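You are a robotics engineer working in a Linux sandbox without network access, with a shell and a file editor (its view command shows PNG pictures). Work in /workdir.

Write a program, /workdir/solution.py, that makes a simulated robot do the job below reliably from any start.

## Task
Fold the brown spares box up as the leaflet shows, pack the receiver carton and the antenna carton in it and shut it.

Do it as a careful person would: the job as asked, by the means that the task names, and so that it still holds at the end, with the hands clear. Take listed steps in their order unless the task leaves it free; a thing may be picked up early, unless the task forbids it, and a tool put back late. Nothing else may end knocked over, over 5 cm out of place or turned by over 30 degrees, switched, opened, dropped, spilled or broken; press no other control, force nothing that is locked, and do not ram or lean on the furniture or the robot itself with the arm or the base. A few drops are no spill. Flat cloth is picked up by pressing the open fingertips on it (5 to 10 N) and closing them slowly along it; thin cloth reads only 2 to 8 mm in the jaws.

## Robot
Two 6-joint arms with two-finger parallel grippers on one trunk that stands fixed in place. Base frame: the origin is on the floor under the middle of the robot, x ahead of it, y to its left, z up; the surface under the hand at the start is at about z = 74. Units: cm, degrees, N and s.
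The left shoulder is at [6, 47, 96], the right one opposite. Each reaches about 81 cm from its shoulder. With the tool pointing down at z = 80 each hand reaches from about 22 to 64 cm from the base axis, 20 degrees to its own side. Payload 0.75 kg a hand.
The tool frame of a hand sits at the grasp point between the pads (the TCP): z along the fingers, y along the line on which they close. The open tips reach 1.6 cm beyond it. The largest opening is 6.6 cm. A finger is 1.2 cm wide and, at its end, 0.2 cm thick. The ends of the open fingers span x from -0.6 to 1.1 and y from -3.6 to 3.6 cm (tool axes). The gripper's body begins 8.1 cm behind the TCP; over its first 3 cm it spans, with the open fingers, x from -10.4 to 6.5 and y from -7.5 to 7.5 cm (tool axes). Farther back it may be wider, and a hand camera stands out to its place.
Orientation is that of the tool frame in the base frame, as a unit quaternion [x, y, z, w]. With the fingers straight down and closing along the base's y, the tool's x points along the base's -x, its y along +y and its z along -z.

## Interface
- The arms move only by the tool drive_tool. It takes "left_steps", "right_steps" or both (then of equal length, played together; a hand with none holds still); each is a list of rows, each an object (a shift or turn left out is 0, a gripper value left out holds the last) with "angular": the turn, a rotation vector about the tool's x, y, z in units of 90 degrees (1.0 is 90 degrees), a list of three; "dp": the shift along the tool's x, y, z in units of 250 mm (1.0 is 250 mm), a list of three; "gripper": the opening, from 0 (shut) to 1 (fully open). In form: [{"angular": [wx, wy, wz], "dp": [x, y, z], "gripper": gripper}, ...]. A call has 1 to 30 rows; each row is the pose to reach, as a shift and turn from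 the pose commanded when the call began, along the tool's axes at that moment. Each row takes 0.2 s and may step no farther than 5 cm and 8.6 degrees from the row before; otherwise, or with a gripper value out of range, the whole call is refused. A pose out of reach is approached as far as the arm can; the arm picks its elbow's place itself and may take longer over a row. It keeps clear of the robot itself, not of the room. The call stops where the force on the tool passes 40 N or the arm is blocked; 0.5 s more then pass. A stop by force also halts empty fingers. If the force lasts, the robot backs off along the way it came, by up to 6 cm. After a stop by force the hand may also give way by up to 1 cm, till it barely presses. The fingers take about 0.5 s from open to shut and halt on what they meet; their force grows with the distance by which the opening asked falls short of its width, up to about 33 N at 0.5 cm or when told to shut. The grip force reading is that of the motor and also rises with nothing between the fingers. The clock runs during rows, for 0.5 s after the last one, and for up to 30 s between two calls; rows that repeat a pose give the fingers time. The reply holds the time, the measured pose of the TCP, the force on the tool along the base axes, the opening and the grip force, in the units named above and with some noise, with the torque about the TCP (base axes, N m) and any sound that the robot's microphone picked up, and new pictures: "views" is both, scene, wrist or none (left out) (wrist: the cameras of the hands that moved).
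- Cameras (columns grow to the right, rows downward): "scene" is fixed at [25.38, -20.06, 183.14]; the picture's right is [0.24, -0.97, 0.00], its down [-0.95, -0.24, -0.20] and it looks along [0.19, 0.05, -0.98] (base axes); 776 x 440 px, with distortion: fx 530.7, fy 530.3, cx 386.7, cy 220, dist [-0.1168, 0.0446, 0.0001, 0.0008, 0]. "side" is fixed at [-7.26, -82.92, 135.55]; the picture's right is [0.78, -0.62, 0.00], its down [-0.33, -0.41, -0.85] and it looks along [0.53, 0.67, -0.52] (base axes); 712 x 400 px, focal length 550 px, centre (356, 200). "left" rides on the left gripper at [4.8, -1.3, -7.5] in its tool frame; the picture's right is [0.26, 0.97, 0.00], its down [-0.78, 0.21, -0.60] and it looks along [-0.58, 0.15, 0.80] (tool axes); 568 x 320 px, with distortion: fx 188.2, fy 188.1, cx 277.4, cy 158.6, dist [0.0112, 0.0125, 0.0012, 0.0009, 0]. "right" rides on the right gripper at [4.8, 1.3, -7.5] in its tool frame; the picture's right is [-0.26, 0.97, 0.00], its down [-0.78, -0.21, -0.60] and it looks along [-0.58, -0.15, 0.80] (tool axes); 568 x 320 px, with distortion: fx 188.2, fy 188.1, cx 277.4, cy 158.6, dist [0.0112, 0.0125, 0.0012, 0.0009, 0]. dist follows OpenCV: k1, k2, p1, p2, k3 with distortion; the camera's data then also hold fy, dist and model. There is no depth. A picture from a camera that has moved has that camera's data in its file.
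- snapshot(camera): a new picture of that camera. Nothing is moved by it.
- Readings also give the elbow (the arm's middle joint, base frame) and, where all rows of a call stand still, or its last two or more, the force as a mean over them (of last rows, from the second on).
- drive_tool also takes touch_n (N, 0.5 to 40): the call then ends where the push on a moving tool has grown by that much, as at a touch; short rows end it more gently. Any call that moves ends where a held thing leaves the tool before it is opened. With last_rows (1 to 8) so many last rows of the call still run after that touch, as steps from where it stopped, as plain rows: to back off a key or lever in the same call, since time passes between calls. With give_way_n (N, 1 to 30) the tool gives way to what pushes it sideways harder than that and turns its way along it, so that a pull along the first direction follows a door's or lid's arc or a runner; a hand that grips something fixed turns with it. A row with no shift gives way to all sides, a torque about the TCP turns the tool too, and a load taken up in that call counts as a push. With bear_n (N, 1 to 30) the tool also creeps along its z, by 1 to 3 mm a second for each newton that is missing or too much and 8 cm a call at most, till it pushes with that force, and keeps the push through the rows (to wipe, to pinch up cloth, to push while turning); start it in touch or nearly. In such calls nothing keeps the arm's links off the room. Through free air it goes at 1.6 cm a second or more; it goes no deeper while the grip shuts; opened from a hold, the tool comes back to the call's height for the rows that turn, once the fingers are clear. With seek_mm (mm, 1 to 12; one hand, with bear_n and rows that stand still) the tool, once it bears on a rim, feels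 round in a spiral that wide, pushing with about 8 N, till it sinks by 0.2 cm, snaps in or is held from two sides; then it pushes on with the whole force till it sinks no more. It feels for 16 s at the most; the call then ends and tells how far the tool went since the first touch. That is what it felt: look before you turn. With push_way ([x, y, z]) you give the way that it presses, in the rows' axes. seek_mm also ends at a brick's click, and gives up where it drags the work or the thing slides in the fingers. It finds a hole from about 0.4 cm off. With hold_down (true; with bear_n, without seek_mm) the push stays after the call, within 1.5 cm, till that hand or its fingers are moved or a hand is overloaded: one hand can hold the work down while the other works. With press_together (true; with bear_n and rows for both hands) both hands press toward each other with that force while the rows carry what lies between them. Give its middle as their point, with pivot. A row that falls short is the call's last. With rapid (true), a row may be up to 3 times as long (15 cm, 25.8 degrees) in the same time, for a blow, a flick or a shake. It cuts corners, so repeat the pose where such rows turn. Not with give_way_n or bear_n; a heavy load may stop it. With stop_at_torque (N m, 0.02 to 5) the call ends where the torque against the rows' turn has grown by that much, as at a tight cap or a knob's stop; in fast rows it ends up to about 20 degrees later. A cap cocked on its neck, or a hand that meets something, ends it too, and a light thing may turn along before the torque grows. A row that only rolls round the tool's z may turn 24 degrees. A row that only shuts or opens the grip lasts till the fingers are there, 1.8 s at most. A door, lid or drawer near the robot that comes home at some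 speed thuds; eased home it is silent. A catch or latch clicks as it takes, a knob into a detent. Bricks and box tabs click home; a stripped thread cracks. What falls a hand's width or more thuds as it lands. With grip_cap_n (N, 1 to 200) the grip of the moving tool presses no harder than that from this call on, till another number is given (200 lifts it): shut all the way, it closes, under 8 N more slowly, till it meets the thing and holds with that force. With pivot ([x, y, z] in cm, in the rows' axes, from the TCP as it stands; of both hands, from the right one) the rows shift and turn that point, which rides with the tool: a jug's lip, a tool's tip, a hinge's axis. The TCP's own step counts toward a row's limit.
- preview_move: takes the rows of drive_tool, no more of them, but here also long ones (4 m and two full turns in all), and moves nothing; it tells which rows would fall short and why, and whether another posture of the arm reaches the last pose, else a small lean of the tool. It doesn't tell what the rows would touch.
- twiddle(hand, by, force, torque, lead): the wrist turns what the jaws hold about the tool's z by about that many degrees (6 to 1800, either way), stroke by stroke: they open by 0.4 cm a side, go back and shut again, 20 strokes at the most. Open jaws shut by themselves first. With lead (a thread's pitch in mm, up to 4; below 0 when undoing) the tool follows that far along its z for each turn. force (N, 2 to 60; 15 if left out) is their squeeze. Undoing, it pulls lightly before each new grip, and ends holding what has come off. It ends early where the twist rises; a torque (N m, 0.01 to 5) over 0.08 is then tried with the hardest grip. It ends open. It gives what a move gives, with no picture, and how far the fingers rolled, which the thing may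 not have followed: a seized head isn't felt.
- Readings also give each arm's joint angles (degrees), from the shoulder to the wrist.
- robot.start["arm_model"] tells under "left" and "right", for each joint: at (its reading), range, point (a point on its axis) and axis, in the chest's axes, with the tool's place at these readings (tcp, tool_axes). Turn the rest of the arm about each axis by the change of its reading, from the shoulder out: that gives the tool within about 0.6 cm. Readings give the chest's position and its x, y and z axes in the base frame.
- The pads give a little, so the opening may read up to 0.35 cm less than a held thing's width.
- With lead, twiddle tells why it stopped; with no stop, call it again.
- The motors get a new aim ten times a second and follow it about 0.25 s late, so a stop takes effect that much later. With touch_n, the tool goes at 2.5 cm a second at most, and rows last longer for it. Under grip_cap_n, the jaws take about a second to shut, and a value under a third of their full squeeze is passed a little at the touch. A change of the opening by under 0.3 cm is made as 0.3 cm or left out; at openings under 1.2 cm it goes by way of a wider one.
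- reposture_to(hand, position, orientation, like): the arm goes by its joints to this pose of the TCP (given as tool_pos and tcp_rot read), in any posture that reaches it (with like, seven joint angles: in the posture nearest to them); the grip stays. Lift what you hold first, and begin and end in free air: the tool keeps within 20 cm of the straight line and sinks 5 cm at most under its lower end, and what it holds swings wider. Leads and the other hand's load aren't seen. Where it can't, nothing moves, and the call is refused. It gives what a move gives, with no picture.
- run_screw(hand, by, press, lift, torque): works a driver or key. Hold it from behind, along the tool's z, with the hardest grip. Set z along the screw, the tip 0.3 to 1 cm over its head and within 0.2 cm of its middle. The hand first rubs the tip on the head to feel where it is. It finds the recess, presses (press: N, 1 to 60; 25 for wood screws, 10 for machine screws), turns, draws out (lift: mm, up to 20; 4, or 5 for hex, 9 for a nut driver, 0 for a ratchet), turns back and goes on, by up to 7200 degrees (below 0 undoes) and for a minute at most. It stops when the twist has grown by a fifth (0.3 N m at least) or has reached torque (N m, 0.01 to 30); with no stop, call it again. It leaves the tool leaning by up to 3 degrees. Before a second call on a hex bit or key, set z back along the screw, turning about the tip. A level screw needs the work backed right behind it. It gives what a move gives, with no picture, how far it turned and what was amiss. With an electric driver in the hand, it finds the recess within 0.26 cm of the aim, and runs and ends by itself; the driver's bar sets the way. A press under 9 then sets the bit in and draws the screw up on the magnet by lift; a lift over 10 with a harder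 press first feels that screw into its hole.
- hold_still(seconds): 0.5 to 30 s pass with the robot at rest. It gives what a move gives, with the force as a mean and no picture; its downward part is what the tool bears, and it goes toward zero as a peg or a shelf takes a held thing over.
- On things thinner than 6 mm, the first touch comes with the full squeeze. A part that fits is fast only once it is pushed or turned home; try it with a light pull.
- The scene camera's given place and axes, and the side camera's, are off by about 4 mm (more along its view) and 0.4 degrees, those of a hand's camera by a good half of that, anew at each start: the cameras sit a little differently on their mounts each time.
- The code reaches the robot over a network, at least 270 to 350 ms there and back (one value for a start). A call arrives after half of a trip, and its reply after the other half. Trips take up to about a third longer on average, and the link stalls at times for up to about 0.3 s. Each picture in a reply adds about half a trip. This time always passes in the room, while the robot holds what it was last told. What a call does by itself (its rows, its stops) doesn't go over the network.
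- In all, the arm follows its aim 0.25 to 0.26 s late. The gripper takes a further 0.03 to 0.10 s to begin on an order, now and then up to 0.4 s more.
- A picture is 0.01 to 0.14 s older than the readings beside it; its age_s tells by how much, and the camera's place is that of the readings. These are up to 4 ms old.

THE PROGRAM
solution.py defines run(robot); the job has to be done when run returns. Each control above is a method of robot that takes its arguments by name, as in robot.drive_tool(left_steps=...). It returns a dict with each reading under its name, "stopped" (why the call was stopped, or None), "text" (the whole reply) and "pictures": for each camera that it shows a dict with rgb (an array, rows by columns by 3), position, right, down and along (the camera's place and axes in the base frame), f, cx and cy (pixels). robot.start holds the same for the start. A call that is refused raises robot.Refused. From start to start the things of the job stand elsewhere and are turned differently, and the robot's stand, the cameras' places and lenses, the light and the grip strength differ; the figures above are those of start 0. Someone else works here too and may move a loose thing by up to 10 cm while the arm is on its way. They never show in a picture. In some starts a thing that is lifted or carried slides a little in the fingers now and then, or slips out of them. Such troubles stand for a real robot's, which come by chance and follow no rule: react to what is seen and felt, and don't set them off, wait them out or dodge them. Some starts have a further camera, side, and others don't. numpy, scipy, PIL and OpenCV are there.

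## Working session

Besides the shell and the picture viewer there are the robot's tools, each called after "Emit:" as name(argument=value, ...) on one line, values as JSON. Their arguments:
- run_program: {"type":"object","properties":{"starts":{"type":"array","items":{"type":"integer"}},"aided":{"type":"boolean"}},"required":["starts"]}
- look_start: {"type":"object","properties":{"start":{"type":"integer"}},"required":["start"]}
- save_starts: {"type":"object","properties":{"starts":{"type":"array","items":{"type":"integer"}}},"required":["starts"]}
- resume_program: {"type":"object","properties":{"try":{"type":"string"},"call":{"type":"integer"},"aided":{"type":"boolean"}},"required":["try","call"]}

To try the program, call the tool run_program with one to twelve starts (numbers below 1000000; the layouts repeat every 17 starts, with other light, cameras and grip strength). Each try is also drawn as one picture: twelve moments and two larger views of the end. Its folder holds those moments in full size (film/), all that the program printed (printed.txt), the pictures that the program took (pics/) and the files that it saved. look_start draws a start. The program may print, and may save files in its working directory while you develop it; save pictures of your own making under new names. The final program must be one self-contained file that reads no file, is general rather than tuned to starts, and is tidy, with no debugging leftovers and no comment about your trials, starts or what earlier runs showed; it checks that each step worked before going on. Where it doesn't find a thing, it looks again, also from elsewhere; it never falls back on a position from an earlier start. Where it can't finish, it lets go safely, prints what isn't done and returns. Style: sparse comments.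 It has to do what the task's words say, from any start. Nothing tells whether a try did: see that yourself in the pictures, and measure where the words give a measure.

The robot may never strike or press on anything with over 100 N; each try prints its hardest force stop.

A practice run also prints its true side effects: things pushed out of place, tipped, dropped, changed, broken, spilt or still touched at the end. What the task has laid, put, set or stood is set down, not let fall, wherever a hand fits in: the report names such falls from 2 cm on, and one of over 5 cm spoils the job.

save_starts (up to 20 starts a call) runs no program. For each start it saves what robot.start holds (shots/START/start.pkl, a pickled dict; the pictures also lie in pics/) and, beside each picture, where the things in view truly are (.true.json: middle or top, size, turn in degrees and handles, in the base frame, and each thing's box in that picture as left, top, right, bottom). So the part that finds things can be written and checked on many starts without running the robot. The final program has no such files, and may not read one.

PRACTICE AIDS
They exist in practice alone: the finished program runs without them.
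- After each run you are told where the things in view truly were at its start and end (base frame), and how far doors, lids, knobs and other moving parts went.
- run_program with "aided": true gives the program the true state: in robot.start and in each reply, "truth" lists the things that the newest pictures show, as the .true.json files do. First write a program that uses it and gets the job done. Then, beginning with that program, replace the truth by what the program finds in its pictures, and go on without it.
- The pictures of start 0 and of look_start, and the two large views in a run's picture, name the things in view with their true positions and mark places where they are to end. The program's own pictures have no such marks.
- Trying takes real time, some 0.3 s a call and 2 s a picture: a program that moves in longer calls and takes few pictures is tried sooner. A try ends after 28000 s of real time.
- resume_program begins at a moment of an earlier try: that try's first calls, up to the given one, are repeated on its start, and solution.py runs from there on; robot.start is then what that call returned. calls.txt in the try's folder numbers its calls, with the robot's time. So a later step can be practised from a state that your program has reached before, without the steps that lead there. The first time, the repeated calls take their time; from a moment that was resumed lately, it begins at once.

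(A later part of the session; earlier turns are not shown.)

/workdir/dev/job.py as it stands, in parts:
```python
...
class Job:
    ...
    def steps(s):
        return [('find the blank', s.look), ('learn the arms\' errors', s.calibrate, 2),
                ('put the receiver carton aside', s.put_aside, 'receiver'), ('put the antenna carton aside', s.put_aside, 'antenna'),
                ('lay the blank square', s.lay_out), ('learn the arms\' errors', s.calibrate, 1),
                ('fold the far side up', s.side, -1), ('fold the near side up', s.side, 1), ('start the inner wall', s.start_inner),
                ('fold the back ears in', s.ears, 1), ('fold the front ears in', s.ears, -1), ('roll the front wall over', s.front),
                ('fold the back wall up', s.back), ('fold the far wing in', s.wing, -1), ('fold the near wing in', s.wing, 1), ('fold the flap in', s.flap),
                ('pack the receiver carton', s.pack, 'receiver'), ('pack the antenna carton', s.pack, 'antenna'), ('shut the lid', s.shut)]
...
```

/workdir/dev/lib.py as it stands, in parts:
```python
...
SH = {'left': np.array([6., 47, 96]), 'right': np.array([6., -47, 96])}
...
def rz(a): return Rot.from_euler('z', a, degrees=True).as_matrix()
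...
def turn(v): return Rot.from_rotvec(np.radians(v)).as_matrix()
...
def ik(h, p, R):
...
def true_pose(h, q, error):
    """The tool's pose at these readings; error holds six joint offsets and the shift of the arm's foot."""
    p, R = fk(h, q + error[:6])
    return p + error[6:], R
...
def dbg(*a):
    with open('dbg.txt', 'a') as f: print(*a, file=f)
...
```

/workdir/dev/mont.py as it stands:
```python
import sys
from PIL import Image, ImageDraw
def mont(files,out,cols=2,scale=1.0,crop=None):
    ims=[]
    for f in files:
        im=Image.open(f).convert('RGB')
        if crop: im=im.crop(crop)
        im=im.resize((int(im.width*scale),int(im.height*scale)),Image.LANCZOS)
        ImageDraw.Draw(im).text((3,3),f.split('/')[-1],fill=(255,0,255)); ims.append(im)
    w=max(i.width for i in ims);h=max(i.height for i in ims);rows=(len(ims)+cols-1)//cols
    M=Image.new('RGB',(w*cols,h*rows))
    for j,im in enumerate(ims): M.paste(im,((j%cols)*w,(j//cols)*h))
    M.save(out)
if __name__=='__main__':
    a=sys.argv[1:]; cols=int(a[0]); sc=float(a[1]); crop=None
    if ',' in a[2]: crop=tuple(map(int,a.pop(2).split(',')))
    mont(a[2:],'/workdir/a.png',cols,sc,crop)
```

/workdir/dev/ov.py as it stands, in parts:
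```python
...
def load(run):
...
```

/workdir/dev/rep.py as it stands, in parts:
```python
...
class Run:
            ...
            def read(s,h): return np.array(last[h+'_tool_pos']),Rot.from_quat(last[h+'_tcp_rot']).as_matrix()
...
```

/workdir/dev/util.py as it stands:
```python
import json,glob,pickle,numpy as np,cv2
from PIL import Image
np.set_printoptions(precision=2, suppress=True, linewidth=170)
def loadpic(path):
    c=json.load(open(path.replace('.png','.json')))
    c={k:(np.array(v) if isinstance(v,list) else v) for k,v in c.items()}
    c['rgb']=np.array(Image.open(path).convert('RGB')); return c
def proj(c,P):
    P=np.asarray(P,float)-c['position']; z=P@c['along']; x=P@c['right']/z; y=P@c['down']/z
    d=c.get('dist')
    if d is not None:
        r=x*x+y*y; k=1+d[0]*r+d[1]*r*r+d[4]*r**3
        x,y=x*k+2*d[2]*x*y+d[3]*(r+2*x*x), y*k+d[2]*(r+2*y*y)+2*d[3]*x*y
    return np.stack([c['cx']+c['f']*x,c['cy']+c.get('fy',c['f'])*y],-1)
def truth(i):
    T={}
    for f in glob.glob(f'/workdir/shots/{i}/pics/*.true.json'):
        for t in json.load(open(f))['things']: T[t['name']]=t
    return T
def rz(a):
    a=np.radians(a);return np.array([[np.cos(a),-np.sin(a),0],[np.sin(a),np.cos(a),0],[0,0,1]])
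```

```bash
cd /workdir; cat > dev/moved.py <<'E'
import sys; sys.path.insert(0,'/workdir/dev')
from rep import *
r=Run(sys.argv[1]); last={}
for j,e in enumerate(r.L):
    for t in e[2].get('truth',[]):
        n=t['name']
        if 'centre' not in t or 'spares box' in n or 'carton' in n: continue
        c=np.array(t['centre'])
        if n not in last: print('first',j,n,c,t.get('size'),t.get('yaw'))
        elif np.linalg.norm(c-last[n][1])>0.15: print('MOVED',last[n][0],j,n,last[n][1],c,t.get('yaw'))
        last[n]=j,c
E
python3 dev/moved.py 062_start18; python3 dev/moved.py 062_start23;  python3 dev/moved.py 061
```

```text
first 0 box leaflet [ 64.9 -13.8  87.3] [42.0, 19.3, 26.5] -97.0
first 1 grey cell spacer [44.  38.5 75. ] [14.2, 5.3, 2.0] -90.0
first 1 cell holder [46.  57.  79.4] [14.2, 5.3, 10.1] -90.0
first 2 blue pack lid [52.7 38.5 75.7] [14.2, 5.3, 3.4] -90.0
first 2 gold thumb nut [54.2 50.8 74.6] [1.7, 1.7, 1.2] -90.0
first 41 orange fuse [59.7 39.5 75.9] [2.9, 0.9, 3.3] -90.0
first 44 lithium cell [43.5 73.7 77.9] [2.1, 2.1, 7.0] 90.0
first 44 copper bus plate [56.  57.7 74.6] [4.2, 4.2, 1.2] -90.0
MOVED 44 44 lithium cell [43.5 73.7 77.9] [48.3 73.7 77.9] 90.0
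MOVED 44 44 gold thumb nut [54.2 50.8 74.6] [59.2 50.8 74.6] -90.0
MOVED 44 44 lithium cell [48.3 73.7 77.9] [43.5 78.5 77.9] 90.0
MOVED 44 45 gold thumb nut [59.2 50.8 74.6] [54.2 50.8 74.6] -90.0
MOVED 44 45 lithium cell [43.5 78.5 77.9] [43.5 73.7 77.9] 90.0
MOVED 45 45 lithium cell [43.5 73.7 77.9] [48.3 73.7 77.9] 90.0
MOVED 45 45 gold thumb nut [54.2 50.8 74.6] [59.2 50.8 74.6] -90.0
MOVED 45 45 lithium cell [48.3 73.7 77.9] [43.5 78.5 77.9] 90.0
MOVED 45 45 lithium cell [43.5 78.5 77.9] [53.1 73.7 77.9] 90.0
MOVED 45 46 gold thumb nut [59.2 50.8 74.6] [54.2 50.8 74.6] -90.0
MOVED 45 46 lithium cell [53.1 73.7 77.9] [43.5 73.7 77.9] 90.0
MOVED 46 46 lithium cell [43.5 73.7 77.9] [48.3 73.7 77.9] 90.0
MOVED 46 46 gold thumb nut [54.2 50.8 74.6] [59.2 50.8 74.6] -90.0
MOVED 46 46 lithium cell [48.3 73.7 77.9] [43.5 78.5 77.9] 90.0
MOVED 46 46 lithium cell [43.5 78.5 77.9] [53.1 73.7 77.9] 90.0
MOVED 46 47 gold thumb nut [59.2 50.8 74.6] [54.2 50.8 74.6] -90.0
MOVED 46 47 lithium cell [53.1 73.7 77.9] [43.5 73.7 77.9] 90.0
MOVED 47 47 lithium cell [43.5 73.7 77.9] [48.3 73.7 77.9] 90.0
MOVED 47 47 gold thumb nut [54.2 50.8 74.6] [59.2 50.8 74.6] -90.0
MOVED 47 47 lithium cell [48.3 73.7 77.9] [43.5 78.5 77.9] 90.0
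MOVED 47 47 lithium cell [43.5 78.5 77.9] [53.1 73.7 77.9] 90.0
MOVED 47 48 gold thumb nut [59.2 50.8 74.6] [54.2 50.8 74.6] -90.0
MOVED 47 48 lithium cell [53.1 73.7 77.9] [43.5 73.7 77.9] 90.0
MOVED 48 48 lithium cell [43.5 73.7 77.9] [48.3 73.7 77.9] 90.0
MOVED 48 48 gold thumb nut [54.2 50.8 74.6] [59.2 50.8 74.6] -90.0
MOVED 48 48 lithium cell [48.3 73.7 77.9] [43.5 78.5 77.9] 90.0
MOVED 48 48 lithium cell [43.5 78.5 77.9] [53.1 73.7 77.9] 90.0
MOVED 48 49 gold thumb nut [59.2 50.8 74.6] [54.2 50.8 74.6] -90.0
MOVED 48 49 lithium cell [53.1 73.7 77.9] [43.5 73.7 77.9] 90.0
MOVED 49 49 lithium cell [43.5 73.7 77.9] [48.3 73.7 77.9] 90.0
MOVED 49 49 lithium cell [48.3 73.7 77.9] [43.5 78.5 77.9] 90.0
MOVED 49 49 gold thumb nut [54.2 50.8 74.6] [59.2 50.8 74.6] -90.0
MOVED 49 49 lithium cell [43.5 78.5 77.9] [53.1 73.7 77.9] 90.0
MOVED 49 50 lithium cell [53.1 73.7 77.9] [43.5 73.7 77.9] 90.0
MOVED 49 50 gold thumb nut [59.2 50.8 74.6] [54.2 50.8 74.6] -90.0
MOVED 50 50 lithium cell [43.5 73.7 77.9] [48.3 73.7 77.9] 90.0
MOVED 50 50 lithium cell [48.3 73.7 77.9] [43.5 78.5 77.9] 90.0
MOVED 50 50 gold thumb nut [54.2 50.8 74.6] [59.2 50.8 74.6] -90.0
MOVED 50 51 gold thumb nut [59.2 50.8 74.6] [54.2 50.8 74.6] -90.0
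MOVED 62 62 gold thumb nut [54.2 50.8 74.6] [59.2 50.8 74.6] -90.0
MOVED 62 63 gold thumb nut [59.2 50.8 74.6] [54.2 50.8 74.6] -90.0
MOVED 63 63 gold thumb nut [54.2 50.8 74.6] [59.2 50.8 74.6] -90.0
MOVED 50 63 lithium cell [43.5 78.5 77.9] [43.5 73.7 77.9] 90.0
MOVED 63 64 gold thumb nut [59.2 50.8 74.6] [54.2 50.8 74.6] -90.0
MOVED 64 64 gold thumb nut [54.2 50.8 74.6] [59.2 50.8 74.6] -90.0
MOVED 64 65 gold thumb nut [59.2 50.8 74.6] [54.2 50.8 74.6] -90.0
MOVED 65 65 gold thumb nut [54.2 50.8 74.6] [59.2 50.8 74.6] -90.0
MOVED 65 66 gold thumb nut [59.2 50.8 74.6] [54.2 50.8 74.6] -90.0
MOVED 66 66 gold thumb nut [54.2 50.8 74.6] [59.2 50.8 74.6] -90.0
MOVED 66 67 gold thumb nut [59.2 50.8 74.6] [54.2 50.8 74.6] -90.0
MOVED 67 67 gold thumb nut [54.2 50.8 74.6] [59.2 50.8 74.6] -90.0
MOVED 67 68 gold thumb nut [59.2 50.8 74.6] [54.2 50.8 74.6] -90.0
MOVED 68 68 gold thumb nut [54.2 50.8 74.6] [59.2 50.8 74.6] -90.0
MOVED 68 69 gold thumb nut [59.2 50.8 74.6] [54.2 50.8 74.6] -90.0
first 80 orange t-shirt [ 38.3 -77.2  78. ] None None
MOVED 367 368 grey cell spacer [44.  38.5 75. ] [44.2 38.4 75. ] -90.0
MOVED 368 372 grey cell spacer [44.2 38.4 75. ] [44.2 37.2 75. ] -88.0
MOVED 729 729 lithium cell [43.5 73.7 77.9] [48.3 73.7 77.9] 90.0
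MOVED 729 729 lithium cell [48.3 73.7 77.9] [43.5 78.5 77.9] 90.0
MOVED 729 729 gold thumb nut [54.2 50.8 74.6] [59.2 50.8 74.6] -90.0
MOVED 729 729 lithium cell [43.5 78.5 77.9] [48.3 78.5 77.9] 90.0
MOVED 729 729 lithium cell [48.3 78.5 77.9] [53.1 73.7 77.9] 90.0
MOVED 729 730 lithium cell [53.1 73.7 77.9] [43.5 73.7 77.9] 90.0
MOVED 729 730 gold thumb nut [59.2 50.8 74.6] [54.2 50.8 74.6] -90.0
MOVED 730 730 lithium cell [43.5 73.7 77.9] [48.3 73.7 77.9] 90.0
MOVED 730 730 lithium cell [48.3 73.7 77.9] [43.5 78.5 77.9] 90.0
MOVED 730 730 gold thumb nut [54.2 50.8 74.6] [59.2 50.8 74.6] -90.0
MOVED 730 730 lithium cell [43.5 78.5 77.9] [48.3 78.5 77.9] 90.0
MOVED 730 730 lithium cell [48.3 78.5 77.9] [53.1 73.7 77.9] 90.0
MOVED 730 731 gold thumb nut [59.2 50.8 74.6] [54.2 50.8 74.6] -90.0
MOVED 730 731 lithium cell [53.1 73.7 77.9] [43.5 73.7 77.9] 90.0
MOVED 731 731 lithium cell [43.5 73.7 77.9] [48.3 73.7 77.9] 90.0
MOVED 731 731 gold thumb nut [54.2 50.8 74.6] [59.2 50.8 74.6] -90.0
MOVED 731 731 lithium cell [48.3 73.7 77.9] [43.5 78.5 77.9] 90.0
MOVED 731 731 lithium cell [43.5 78.5 77.9] [53.1 73.7 77.9] 90.0
MOVED 731 731 lithium cell [53.1 73.7 77.9] [48.3 78.5 77.9] 90.0
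MOVED 731 732 gold thumb nut [59.2 50.8 74.6] [54.2 50.8 74.6] -90.0
MOVED 731 732 lithium cell [48.3 78.5 77.9] [43.5 73.7 77.9] 90.0
MOVED 732 732 lithium cell [43.5 73.7 77.9] [48.3 73.7 77.9] 90.0
MOVED 732 732 gold thumb nut [54.2 50.8 74.6] [59.2 50.8 74.6] -90.0
MOVED 732 732 lithium cell [48.3 73.7 77.9] [43.5 78.5 77.9] 90.0
MOVED 732 732 lithium cell [43.5 78.5 77.9] [53.1 73.7 77.9] 90.0
MOVED 732 732 lithium cell [53.1 73.7 77.9] [48.3 78.5 77.9] 90.0
MOVED 732 733 gold thumb nut [59.2 50.8 74.6] [54.2 50.8 74.6] -90.0
MOVED 732 733 lithium cell [48.3 78.5 77.9] [43.5 73.7 77.9] 90.0
MOVED 733 733 lithium cell [43.5 73.7 77.9] [48.3 73.7 77.9] 90.0
MOVED 733 733 gold thumb nut [54.2 50.8 74.6] [59.2 50.8 74.6] -90.0
MOVED 733 733 lithium cell [48.3 73.7 77.9] [43.5 78.5 77.9] 90.0
MOVED 733 733 lithium cell [43.5 78.5 77.9] [53.1 73.7 77.9] 90.0
MOVED 733 733 lithium cell [53.1 73.7 77.9] [48.3 78.5 77.9] 90.0
MOVED 733 734 gold thumb nut [59.2 50.8 74.6] [54.2 50.8 74.6] -90.0
MOVED 733 734 lithium cell [48.3 78.5 77.9] [43.5 73.7 77.9] 90.0
MOVED 734 734 lithium cell [43.5 73.7 77.9] [48.3 73.7 77.9] 90.0
MOVED 734 734 gold thumb nut [54.2 50.8 74.6] [59.2 50.8 74.6] -90.0
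MOVED 734 734 lithium cell [48.3 73.7 77.9] [43.5 78.5 77.9] 90.0
MOVED 734 734 lithium cell [43.5 78.5 77.9] [53.1 73.7 77.9] 90.0
MOVED 734 734 lithium cell [53.1 73.7 77.9] [48.3 78.5 77.9] 90.0
MOVED 734 735 gold thumb nut [59.2 50.8 74.6] [54.2 50.8 74.6] -90.0
MOVED 734 735 lithium cell [48.3 78.5 77.9] [43.5 73.7 77.9] 90.0
MOVED 735 735 lithium cell [43.5 73.7 77.9] [48.3 73.7 77.9] 90.0
MOVED 735 735 lithium cell [48.3 73.7 77.9] [43.5 78.5 77.9] 90.0
MOVED 735 735 gold thumb nut [54.2 50.8 74.6] [59.2 50.8 74.6] -90.0
MOVED 735 735 lithium cell [43.5 78.5 77.9] [53.1 73.7 77.9] 90.0
MOVED 735 735 lithium cell [53.1 73.7 77.9] [48.3 78.5 77.9] 90.0
MOVED 735 746 gold thumb nut [59.2 50.8 74.6] [54.2 50.8 74.6] -90.0
MOVED 748 748 gold thumb nut [54.2 50.8 74.6] [59.2 50.8 74.6] -90.0
MOVED 748 749 gold thumb nut [59.2 50.8 74.6] [54.2 50.8 74.6] -90.0
MOVED 749 749 gold thumb nut [54.2 50.8 74.6] [59.2 50.8 74.6] -90.0
MOVED 749 750 gold thumb nut [59.2 50.8 74.6] [54.2 50.8 74.6] -90.0
MOVED 750 750 gold thumb nut [54.2 50.8 74.6] [59.2 50.8 74.6] -90.0
MOVED 735 750 lithium cell [48.3 78.5 77.9] [43.5 73.7 77.9] 90.0
MOVED 750 751 gold thumb nut [59.2 50.8 74.6] [54.2 50.8 74.6] -90.0
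MOVED 751 751 gold thumb nut [54.2 50.8 74.6] [59.2 50.8 74.6] -90.0
MOVED 751 752 gold thumb nut [59.2 50.8 74.6] [54.2 50.8 74.6] -90.0
MOVED 752 752 gold thumb nut [54.2 50.8 74.6] [59.2 50.8 74.6] -90.0
MOVED 752 753 gold thumb nut [59.2 50.8 74.6] [54.2 50.8 74.6] -90.0
MOVED 753 753 gold thumb nut [54.2 50.8 74.6] [59.2 50.8 74.6] -90.0
MOVED 753 754 gold thumb nut [59.2 50.8 74.6] [54.2 50.8 74.6] -90.0
MOVED 754 754 gold thumb nut [54.2 50.8 74.6] [59.2 50.8 74.6] -90.0
MOVED 754 765 gold thumb nut [59.2 50.8 74.6] [54.2 50.8 74.6] -90.0
first 0 grey cell spacer [49.  48.5 75. ] [14.2, 5.3, 2.0] -90.0
first 0 blue pack lid [57.7 48.5 75.7] [14.2, 5.3, 3.4] -90.0
first 2 orange t-shirt [ 43.3 -67.2  78. ] None None
first 2 cell holder [51.  67.  79.4] [14.2, 5.3, 10.1] -90.0
first 27 box leaflet [70.8 -9.2 87.3] [42.0, 19.3, 26.5] -92.0
first 29 orange fuse [64.7 49.5 75.9] [2.9, 0.9, 3.3] -90.0
first 44 gold thumb nut [59.2 60.8 74.6] [1.7, 1.7, 1.2] -90.0
first 44 copper bus plate [61.  67.7 74.6] [4.2, 4.2, 1.2] -90.0
MOVED 44 44 gold thumb nut [59.2 60.8 74.6] [64.2 60.8 74.6] -90.0
first 44 lithium cell [48.5 83.7 77.9] [2.1, 2.1, 7.0] 90.0
MOVED 44 45 gold thumb nut [64.2 60.8 74.6] [59.2 60.8 74.6] -90.0
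MOVED 45 45 gold thumb nut [59.2 60.8 74.6] [64.2 60.8 74.6] -90.0
MOVED 45 46 gold thumb nut [64.2 60.8 74.6] [59.2 60.8 74.6] -90.0
MOVED 46 46 gold thumb nut [59.2 60.8 74.6] [64.2 60.8 74.6] -90.0
MOVED 46 47 gold thumb nut [64.2 60.8 74.6] [59.2 60.8 74.6] -90.0
MOVED 47 47 gold thumb nut [59.2 60.8 74.6] [64.2 60.8 74.6] -90.0
MOVED 47 48 gold thumb nut [64.2 60.8 74.6] [59.2 60.8 74.6] -90.0
MOVED 48 48 gold thumb nut [59.2 60.8 74.6] [64.2 60.8 74.6] -90.0
MOVED 48 49 gold thumb nut [64.2 60.8 74.6] [59.2 60.8 74.6] -90.0
MOVED 49 49 gold thumb nut [59.2 60.8 74.6] [64.2 60.8 74.6] -90.0
MOVED 49 50 gold thumb nut [64.2 60.8 74.6] [59.2 60.8 74.6] -90.0
MOVED 50 50 gold thumb nut [59.2 60.8 74.6] [64.2 60.8 74.6] -90.0
MOVED 50 53 gold thumb nut [64.2 60.8 74.6] [59.2 60.8 74.6] -90.0
MOVED 62 62 gold thumb nut [59.2 60.8 74.6] [64.2 60.8 74.6] -90.0
MOVED 62 63 gold thumb nut [64.2 60.8 74.6] [59.2 60.8 74.6] -90.0
MOVED 63 63 gold thumb nut [59.2 60.8 74.6] [64.2 60.8 74.6] -90.0
MOVED 63 64 gold thumb nut [64.2 60.8 74.6] [59.2 60.8 74.6] -90.0
MOVED 64 64 gold thumb nut [59.2 60.8 74.6] [64.2 60.8 74.6] -90.0
MOVED 64 65 gold thumb nut [64.2 60.8 74.6] [59.2 60.8 74.6] -90.0
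MOVED 65 65 gold thumb nut [59.2 60.8 74.6] [64.2 60.8 74.6] -90.0
MOVED 65 66 gold thumb nut [64.2 60.8 74.6] [59.2 60.8 74.6] -90.0
MOVED 66 66 gold thumb nut [59.2 60.8 74.6] [64.2 60.8 74.6] -90.0
MOVED 66 67 gold thumb nut [64.2 60.8 74.6] [59.2 60.8 74.6] -90.0
MOVED 67 67 gold thumb nut [59.2 60.8 74.6] [64.2 60.8 74.6] -90.0
MOVED 67 68 gold thumb nut [64.2 60.8 74.6] [59.2 60.8 74.6] -90.0
MOVED 68 68 gold thumb nut [59.2 60.8 74.6] [64.2 60.8 74.6] -90.0
MOVED 68 773 gold thumb nut [64.2 60.8 74.6] [59.2 60.8 74.6] -90.0
MOVED 775 775 gold thumb nut [59.2 60.8 74.6] [64.2 60.8 74.6] -90.0
MOVED 775 776 gold thumb nut [64.2 60.8 74.6] [59.2 60.8 74.6] -90.0
MOVED 776 776 gold thumb nut [59.2 60.8 74.6] [64.2 60.8 74.6] -90.0
MOVED 776 777 gold thumb nut [64.2 60.8 74.6] [59.2 60.8 74.6] -90.0
MOVED 777 777 gold thumb nut [59.2 60.8 74.6] [64.2 60.8 74.6] -90.0
MOVED 777 778 gold thumb nut [64.2 60.8 74.6] [59.2 60.8 74.6] -90.0
MOVED 778 778 gold thumb nut [59.2 60.8 74.6] [64.2 60.8 74.6] -90.0
MOVED 778 779 gold thumb nut [64.2 60.8 74.6] [59.2 60.8 74.6] -90.0
MOVED 779 779 gold thumb nut [59.2 60.8 74.6] [64.2 60.8 74.6] -90.0
MOVED 779 792 gold thumb nut [64.2 60.8 74.6] [59.2 60.8 74.6] -90.0
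first 0 box leaflet [63.6 -1.1 87.3] [42.0, 19.3, 26.5] -98.0
first 0 grey cell spacer [44.  48.5 75. ] [14.2, 5.3, 2.0] -90.0
first 2 orange t-shirt [ 38.3 -67.2  78. ] None None
first 2 blue pack lid [52.7 48.5 75.7] [14.2, 5.3, 3.4] -90.0
first 2 cell holder [46.  67.  79.4] [14.2, 5.3, 10.1] -90.0
first 2 orange fuse [59.7 49.5 75.9] [2.9, 0.9, 3.3] -90.0
first 2 gold thumb nut [54.2 60.8 74.6] [1.7, 1.7, 1.2] -90.0
first 97 copper bus plate [56.  67.7 74.6] [4.2, 4.2, 1.2] -90.0
MOVED 97 97 gold thumb nut [54.2 60.8 74.6] [59.2 60.8 74.6] -90.0
first 97 lithium cell [43.5 83.7 77.9] [2.1, 2.1, 7.0] 90.0
MOVED 97 98 gold thumb nut [59.2 60.8 74.6] [54.2 60.8 74.6] -90.0
MOVED 98 98 gold thumb nut [54.2 60.8 74.6] [59.2 60.8 74.6] -90.0
MOVED 98 99 gold thumb nut [59.2 60.8 74.6] [54.2 60.8 74.6] -90.0
MOVED 99 99 gold thumb nut [54.2 60.8 74.6] [59.2 60.8 74.6] -90.0
MOVED 99 100 gold thumb nut [59.2 60.8 74.6] [54.2 60.8 74.6] -90.0
MOVED 100 100 gold thumb nut [54.2 60.8 74.6] [59.2 60.8 74.6] -90.0
MOVED 100 101 gold thumb nut [59.2 60.8 74.6] [54.2 60.8 74.6] -90.0
MOVED 101 101 gold thumb nut [54.2 60.8 74.6] [59.2 60.8 74.6] -90.0
MOVED 101 102 gold thumb nut [59.2 60.8 74.6] [54.2 60.8 74.6] -90.0
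MOVED 102 102 gold thumb nut [54.2 60.8 74.6] [59.2 60.8 74.6] -90.0
MOVED 102 103 gold thumb nut [59.2 60.8 74.6] [54.2 60.8 74.6] -90.0
MOVED 103 103 gold thumb nut [54.2 60.8 74.6] [59.2 60.8 74.6] -90.0
MOVED 103 104 gold thumb nut [59.2 60.8 74.6] [54.2 60.8 74.6] -90.0
MOVED 106 106 gold thumb nut [54.2 60.8 74.6] [59.2 60.8 74.6] -90.0
MOVED 106 107 gold thumb nut [59.2 60.8 74.6] [54.2 60.8 74.6] -90.0
MOVED 107 107 gold thumb nut [54.2 60.8 74.6] [59.2 60.8 74.6] -90.0
MOVED 107 108 gold thumb nut [59.2 60.8 74.6] [54.2 60.8 74.6] -90.0
MOVED 108 108 gold thumb nut [54.2 60.8 74.6] [59.2 60.8 74.6] -90.0
MOVED 108 109 gold thumb nut [59.2 60.8 74.6] [54.2 60.8 74.6] -90.0
MOVED 109 109 gold thumb nut [54.2 60.8 74.6] [59.2 60.8 74.6] -90.0
MOVED 109 110 gold thumb nut [59.2 60.8 74.6] [54.2 60.8 74.6] -90.0
MOVED 110 110 gold thumb nut [54.2 60.8 74.6] [59.2 60.8 74.6] -90.0
MOVED 110 111 gold thumb nut [59.2 60.8 74.6] [54.2 60.8 74.6] -90.0
MOVED 111 111 gold thumb nut [54.2 60.8 74.6] [59.2 60.8 74.6] -90.0
MOVED 111 112 gold thumb nut [59.2 60.8 74.6] [54.2 60.8 74.6] -90.0
MOVED 112 112 gold thumb nut [54.2 60.8 74.6] [59.2 60.8 74.6] -90.0
MOVED 112 113 gold thumb nut [59.2 60.8 74.6] [54.2 60.8 74.6] -90.0
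MOVED 113 113 gold thumb nut [54.2 60.8 74.6] [59.2 60.8 74.6] -90.0
MOVED 113 114 gold thumb nut [59.2 60.8 74.6] [54.2 60.8 74.6] -90.0
MOVED 115 115 gold thumb nut [54.2 60.8 74.6] [59.2 60.8 74.6] -90.0
MOVED 115 116 gold thumb nut [59.2 60.8 74.6] [54.2 60.8 74.6] -90.0
MOVED 116 116 gold thumb nut [54.2 60.8 74.6] [59.2 60.8 74.6] -90.0
MOVED 116 117 gold thumb nut [59.2 60.8 74.6] [54.2 60.8 74.6] -90.0
MOVED 117 117 gold thumb nut [54.2 60.8 74.6] [59.2 60.8 74.6] -90.0
MOVED 117 118 gold thumb nut [59.2 60.8 74.6] [54.2 60.8 74.6] -90.0
MOVED 118 118 gold thumb nut [54.2 60.8 74.6] [59.2 60.8 74.6] -90.0
MOVED 118 119 gold thumb nut [59.2 60.8 74.6] [54.2 60.8 74.6] -90.0
MOVED 119 119 gold thumb nut [54.2 60.8 74.6] [59.2 60.8 74.6] -90.0
MOVED 119 120 gold thumb nut [59.2 60.8 74.6] [54.2 60.8 74.6] -90.0
MOVED 120 120 gold thumb nut [54.2 60.8 74.6] [59.2 60.8 74.6] -90.0
MOVED 120 121 gold thumb nut [59.2 60.8 74.6] [54.2 60.8 74.6] -90.0
MOVED 121 121 gold thumb nut [54.2 60.8 74.6] [59.2 60.8 74.6] -90.0
MOVED 121 122 gold thumb nut [59.2 60.8 74.6] [54.2 60.8 74.6] -90.0
MOVED 391 406 box leaflet [63.6 -1.1 87.3] [64.  -0.7 87.3] -97.0
MOVED 727 727 gold thumb nut [54.2 60.8 74.6] [59.2 60.8 74.6] -90.0
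MOVED 727 727 lithium cell [43.5 83.7 77.9] [48.3 83.7 77.9] 90.0
MOVED 727 728 gold thumb nut [59.2 60.8 74.6] [54.2 60.8 74.6] -90.0
MOVED 728 728 gold thumb nut [54.2 60.8 74.6] [59.2 60.8 74.6] -90.0
MOVED 727 728 lithium cell [48.3 83.7 77.9] [43.5 83.7 77.9] 90.0
MOVED 728 728 lithium cell [43.5 83.7 77.9] [48.3 83.7 77.9] 90.0
MOVED 728 729 gold thumb nut [59.2 60.8 74.6] [54.2 60.8 74.6] -90.0
MOVED 729 729 gold thumb nut [54.2 60.8 74.6] [59.2 60.8 74.6] -90.0
MOVED 728 729 lithium cell [48.3 83.7 77.9] [43.5 83.7 77.9] 90.0
MOVED 729 729 lithium cell [43.5 83.7 77.9] [48.3 83.7 77.9] 90.0
MOVED 729 730 gold thumb nut [59.2 60.8 74.6] [54.2 60.8 74.6] -90.0
MOVED 730 730 gold thumb nut [54.2 60.8 74.6] [59.2 60.8 74.6] -90.0
MOVED 729 730 lithium cell [48.3 83.7 77.9] [43.5 83.7 77.9] 90.0
MOVED 730 730 lithium cell [43.5 83.7 77.9] [48.3 83.7 77.9] 90.0
MOVED 730 731 gold thumb nut [59.2 60.8 74.6] [54.2 60.8 74.6] -90.0
MOVED 731 731 gold thumb nut [54.2 60.8 74.6] [59.2 60.8 74.6] -90.0
MOVED 730 731 lithium cell [48.3 83.7 77.9] [43.5 83.7 77.9] 90.0
MOVED 731 731 lithium cell [43.5 83.7 77.9] [48.3 83.7 77.9] 90.0
MOVED 731 732 gold thumb nut [59.2 60.8 74.6] [54.2 60.8 74.6] -90.0
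MOVED 732 732 gold thumb nut [54.2 60.8 74.6] [59.2 60.8 74.6] -90.0
MOVED 731 732 lithium cell [48.3 83.7 77.9] [43.5 83.7 77.9] 90.0
MOVED 732 732 lithium cell [43.5 83.7 77.9] [48.3 83.7 77.9] 90.0
MOVED 732 733 gold thumb nut [59.2 60.8 74.6] [54.2 60.8 74.6] -90.0
MOVED 733 733 gold thumb nut [54.2 60.8 74.6] [59.2 60.8 74.6] -90.0
MOVED 732 733 lithium cell [48.3 83.7 77.9] [43.5 83.7 77.9] 90.0
MOVED 733 733 lithium cell [43.5 83.7 77.9] [48.3 83.7 77.9] 90.0
MOVED 733 746 gold thumb nut [59.2 60.8 74.6] [54.2 60.8 74.6] -90.0
MOVED 750 750 gold thumb nut [54.2 60.8 74.6] [59.2 60.8 74.6] -90.0
MOVED 750 751 gold thumb nut [59.2 60.8 74.6] [54.2 60.8 74.6] -90.0
MOVED 751 751 gold thumb nut [54.2 60.8 74.6] [59.2 60.8 74.6] -90.0
MOVED 751 752 gold thumb nut [59.2 60.8 74.6] [54.2 60.8 74.6] -90.0
```

```bash
cd /workdir; sed -i "s/if 'centre' not in t or 'spares box' in n or 'carton' in n: continue/if n not in ('box leaflet','grey cell spacer','blue pack lid','cell holder'): continue/; s/if n not in last: print.*/if n not in last: pass/" dev/moved.py; python3 - <<'E'
import json,glob
for s in range(17):
    T={}
    for f in glob.glob(f'/workdir/shots/{s}/**/*.true.json',recursive=True):
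        d=json.load(open(f)); d=d if isinstance(d,list) else d.get('things',d)
        for t in d:
            if isinstance(t,dict): T[t['name']]=t
    print(s,*[(n[-7:],T[n].get('centre',T[n].get('top'))[:2],T[n].get('yaw')) for n in ('grey cell spacer','box leaflet','orange t-shirt') if n in T])
E
```

```text
0
1 ('leaflet', [64.9, -13.7], -97.0)
2 (' spacer', [54.0, 38.5], -90.0)
3 (' spacer', [49.0, 33.5], -90.0) ('leaflet', [66.0, -17.5], -90.0)
4 (' spacer', [54.0, 28.5], -90.0)
5
6 (' spacer', [49.0, 48.5], -90.0)
7 (' spacer', [54.0, 38.5], -90.0)
8 (' spacer', [49.0, 38.5], -90.0)
9
10
11 (' spacer', [49.0, 38.5], -90.0) ('leaflet', [66.7, -6.4], -97.0)
12 (' spacer', [44.0, 48.5], -90.0)
13
14
15
16
```

```bash
cd /workdir; cat > dev/room.py <<'E'
import sys; sys.path.insert(0,'/workdir/dev')
from rep import *
def pts(x0,x1,y,z0,z1): return [(a,b,c) for a in np.linspace(x0,x1,4) for b in np.linspace(-y,y,5) for c in (z0,(z0+z1)/2,z1)]
PARTS={'rail':pts(-3.5,3,7.5,-11,-8),'motor':pts(-3,3,2.8,-21,-11),'dummy':pts(-11.8,-6,2.2,-15,-9),'cam':pts(3.5,6.3,2.5,-10,-7),'finger':pts(-.1,.9,3.5,-1,1.6)}
def boxd(P,lo,hi): return np.max(np.maximum(np.array(lo)-P,P-np.array(hi)),1).min()
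def tent(P,c,yaw):
    Q=(P-[*c,74])@rz(yaw); return np.maximum((abs(Q[:,1])-9.65*(1-Q[:,2]/26.5))*.94,abs(Q[:,0])-21).min()
e=13
ZONES={'spacer':lambda P:boxd(P,(e+28.35,21.4,0),(e+33.65,55.6,76)),'plid':lambda P:boxd(P,(e+37,21.4,0),(e+42.4,55.6,77.4)),'holder':lambda P:boxd(P,(e+30.35,39.9,0),(e+35.65,74,84.1)),
 'leaf12':lambda P:tent(P,(63.6,-1.1),-98),'leaf1':lambda P:tent(P,(64.9,-13.8),-97),'leafx':lambda P:tent(P,(64,-5),-82)}
r=Run(sys.argv[1]); steps={int(m[1]):m[2] for m in re.finditer(r'== \[(\d+)\] (.*)',open(r.dir+'/dbg.txt').read())}; out={}
for j,en in enumerate(r.L):
    if en[0]!='drive_tool': continue
    for h in SH:
        p0,R0=r.L[j-1][3][h]
        for row in en[1].get(h+'_steps',[]):
            p,R=true_pose(h,ik(h,p0+R0@np.array(row['dp'])*25,R0@turn(np.array(row['angular'])*90)),en[5][h])
            for part,Q in PARTS.items():
                P=p+np.array(Q)@R.T
                for z,f in ZONES.items():
                    d=f(P)
                    if d<float(sys.argv[2]): out.setdefault((steps[max(k for k in steps if k<=j)],h[0],part,z),[]).append((d,j))
for k,v in out.items(): print(*k,f'{min(v)[0]:.1f} at {min(v)[1]}',sorted({j for d,j in v})[:8])
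E
python3 dev/room.py 062_start18 0.5
```

```text
fold the back ears in r rail leaf12 -2.6 at 327 [326, 327, 328]
fold the back ears in r finger leaf12 -1.9 at 327 [327, 328]
fold the back ears in r rail leaf1 -1.2 at 327 [327, 328]
fold the front ears in l finger leafx -1.9 at 351 [350, 351, 352]
fold the front ears in l rail leaf12 0.3 at 351 [351]
fold the front ears in l cam plid 0.5 at 351 [351]
roll the front wall over l rail spacer -1.5 at 369 [368, 369]
roll the front wall over l dummy leafx 0.1 at 386 [386, 387]
pack the receiver carton l finger spacer 0.2 at 736 [736]
pack the antenna carton l finger spacer 0.4 at 755 [755]
```

```bash
cd /workdir; python3 dev/mont.py 3 0.72 $(for s in 1 9 14 15 16 12; do ls shots/$s/pics/*scene.png; done) && echo ok
```

```text
ok
```

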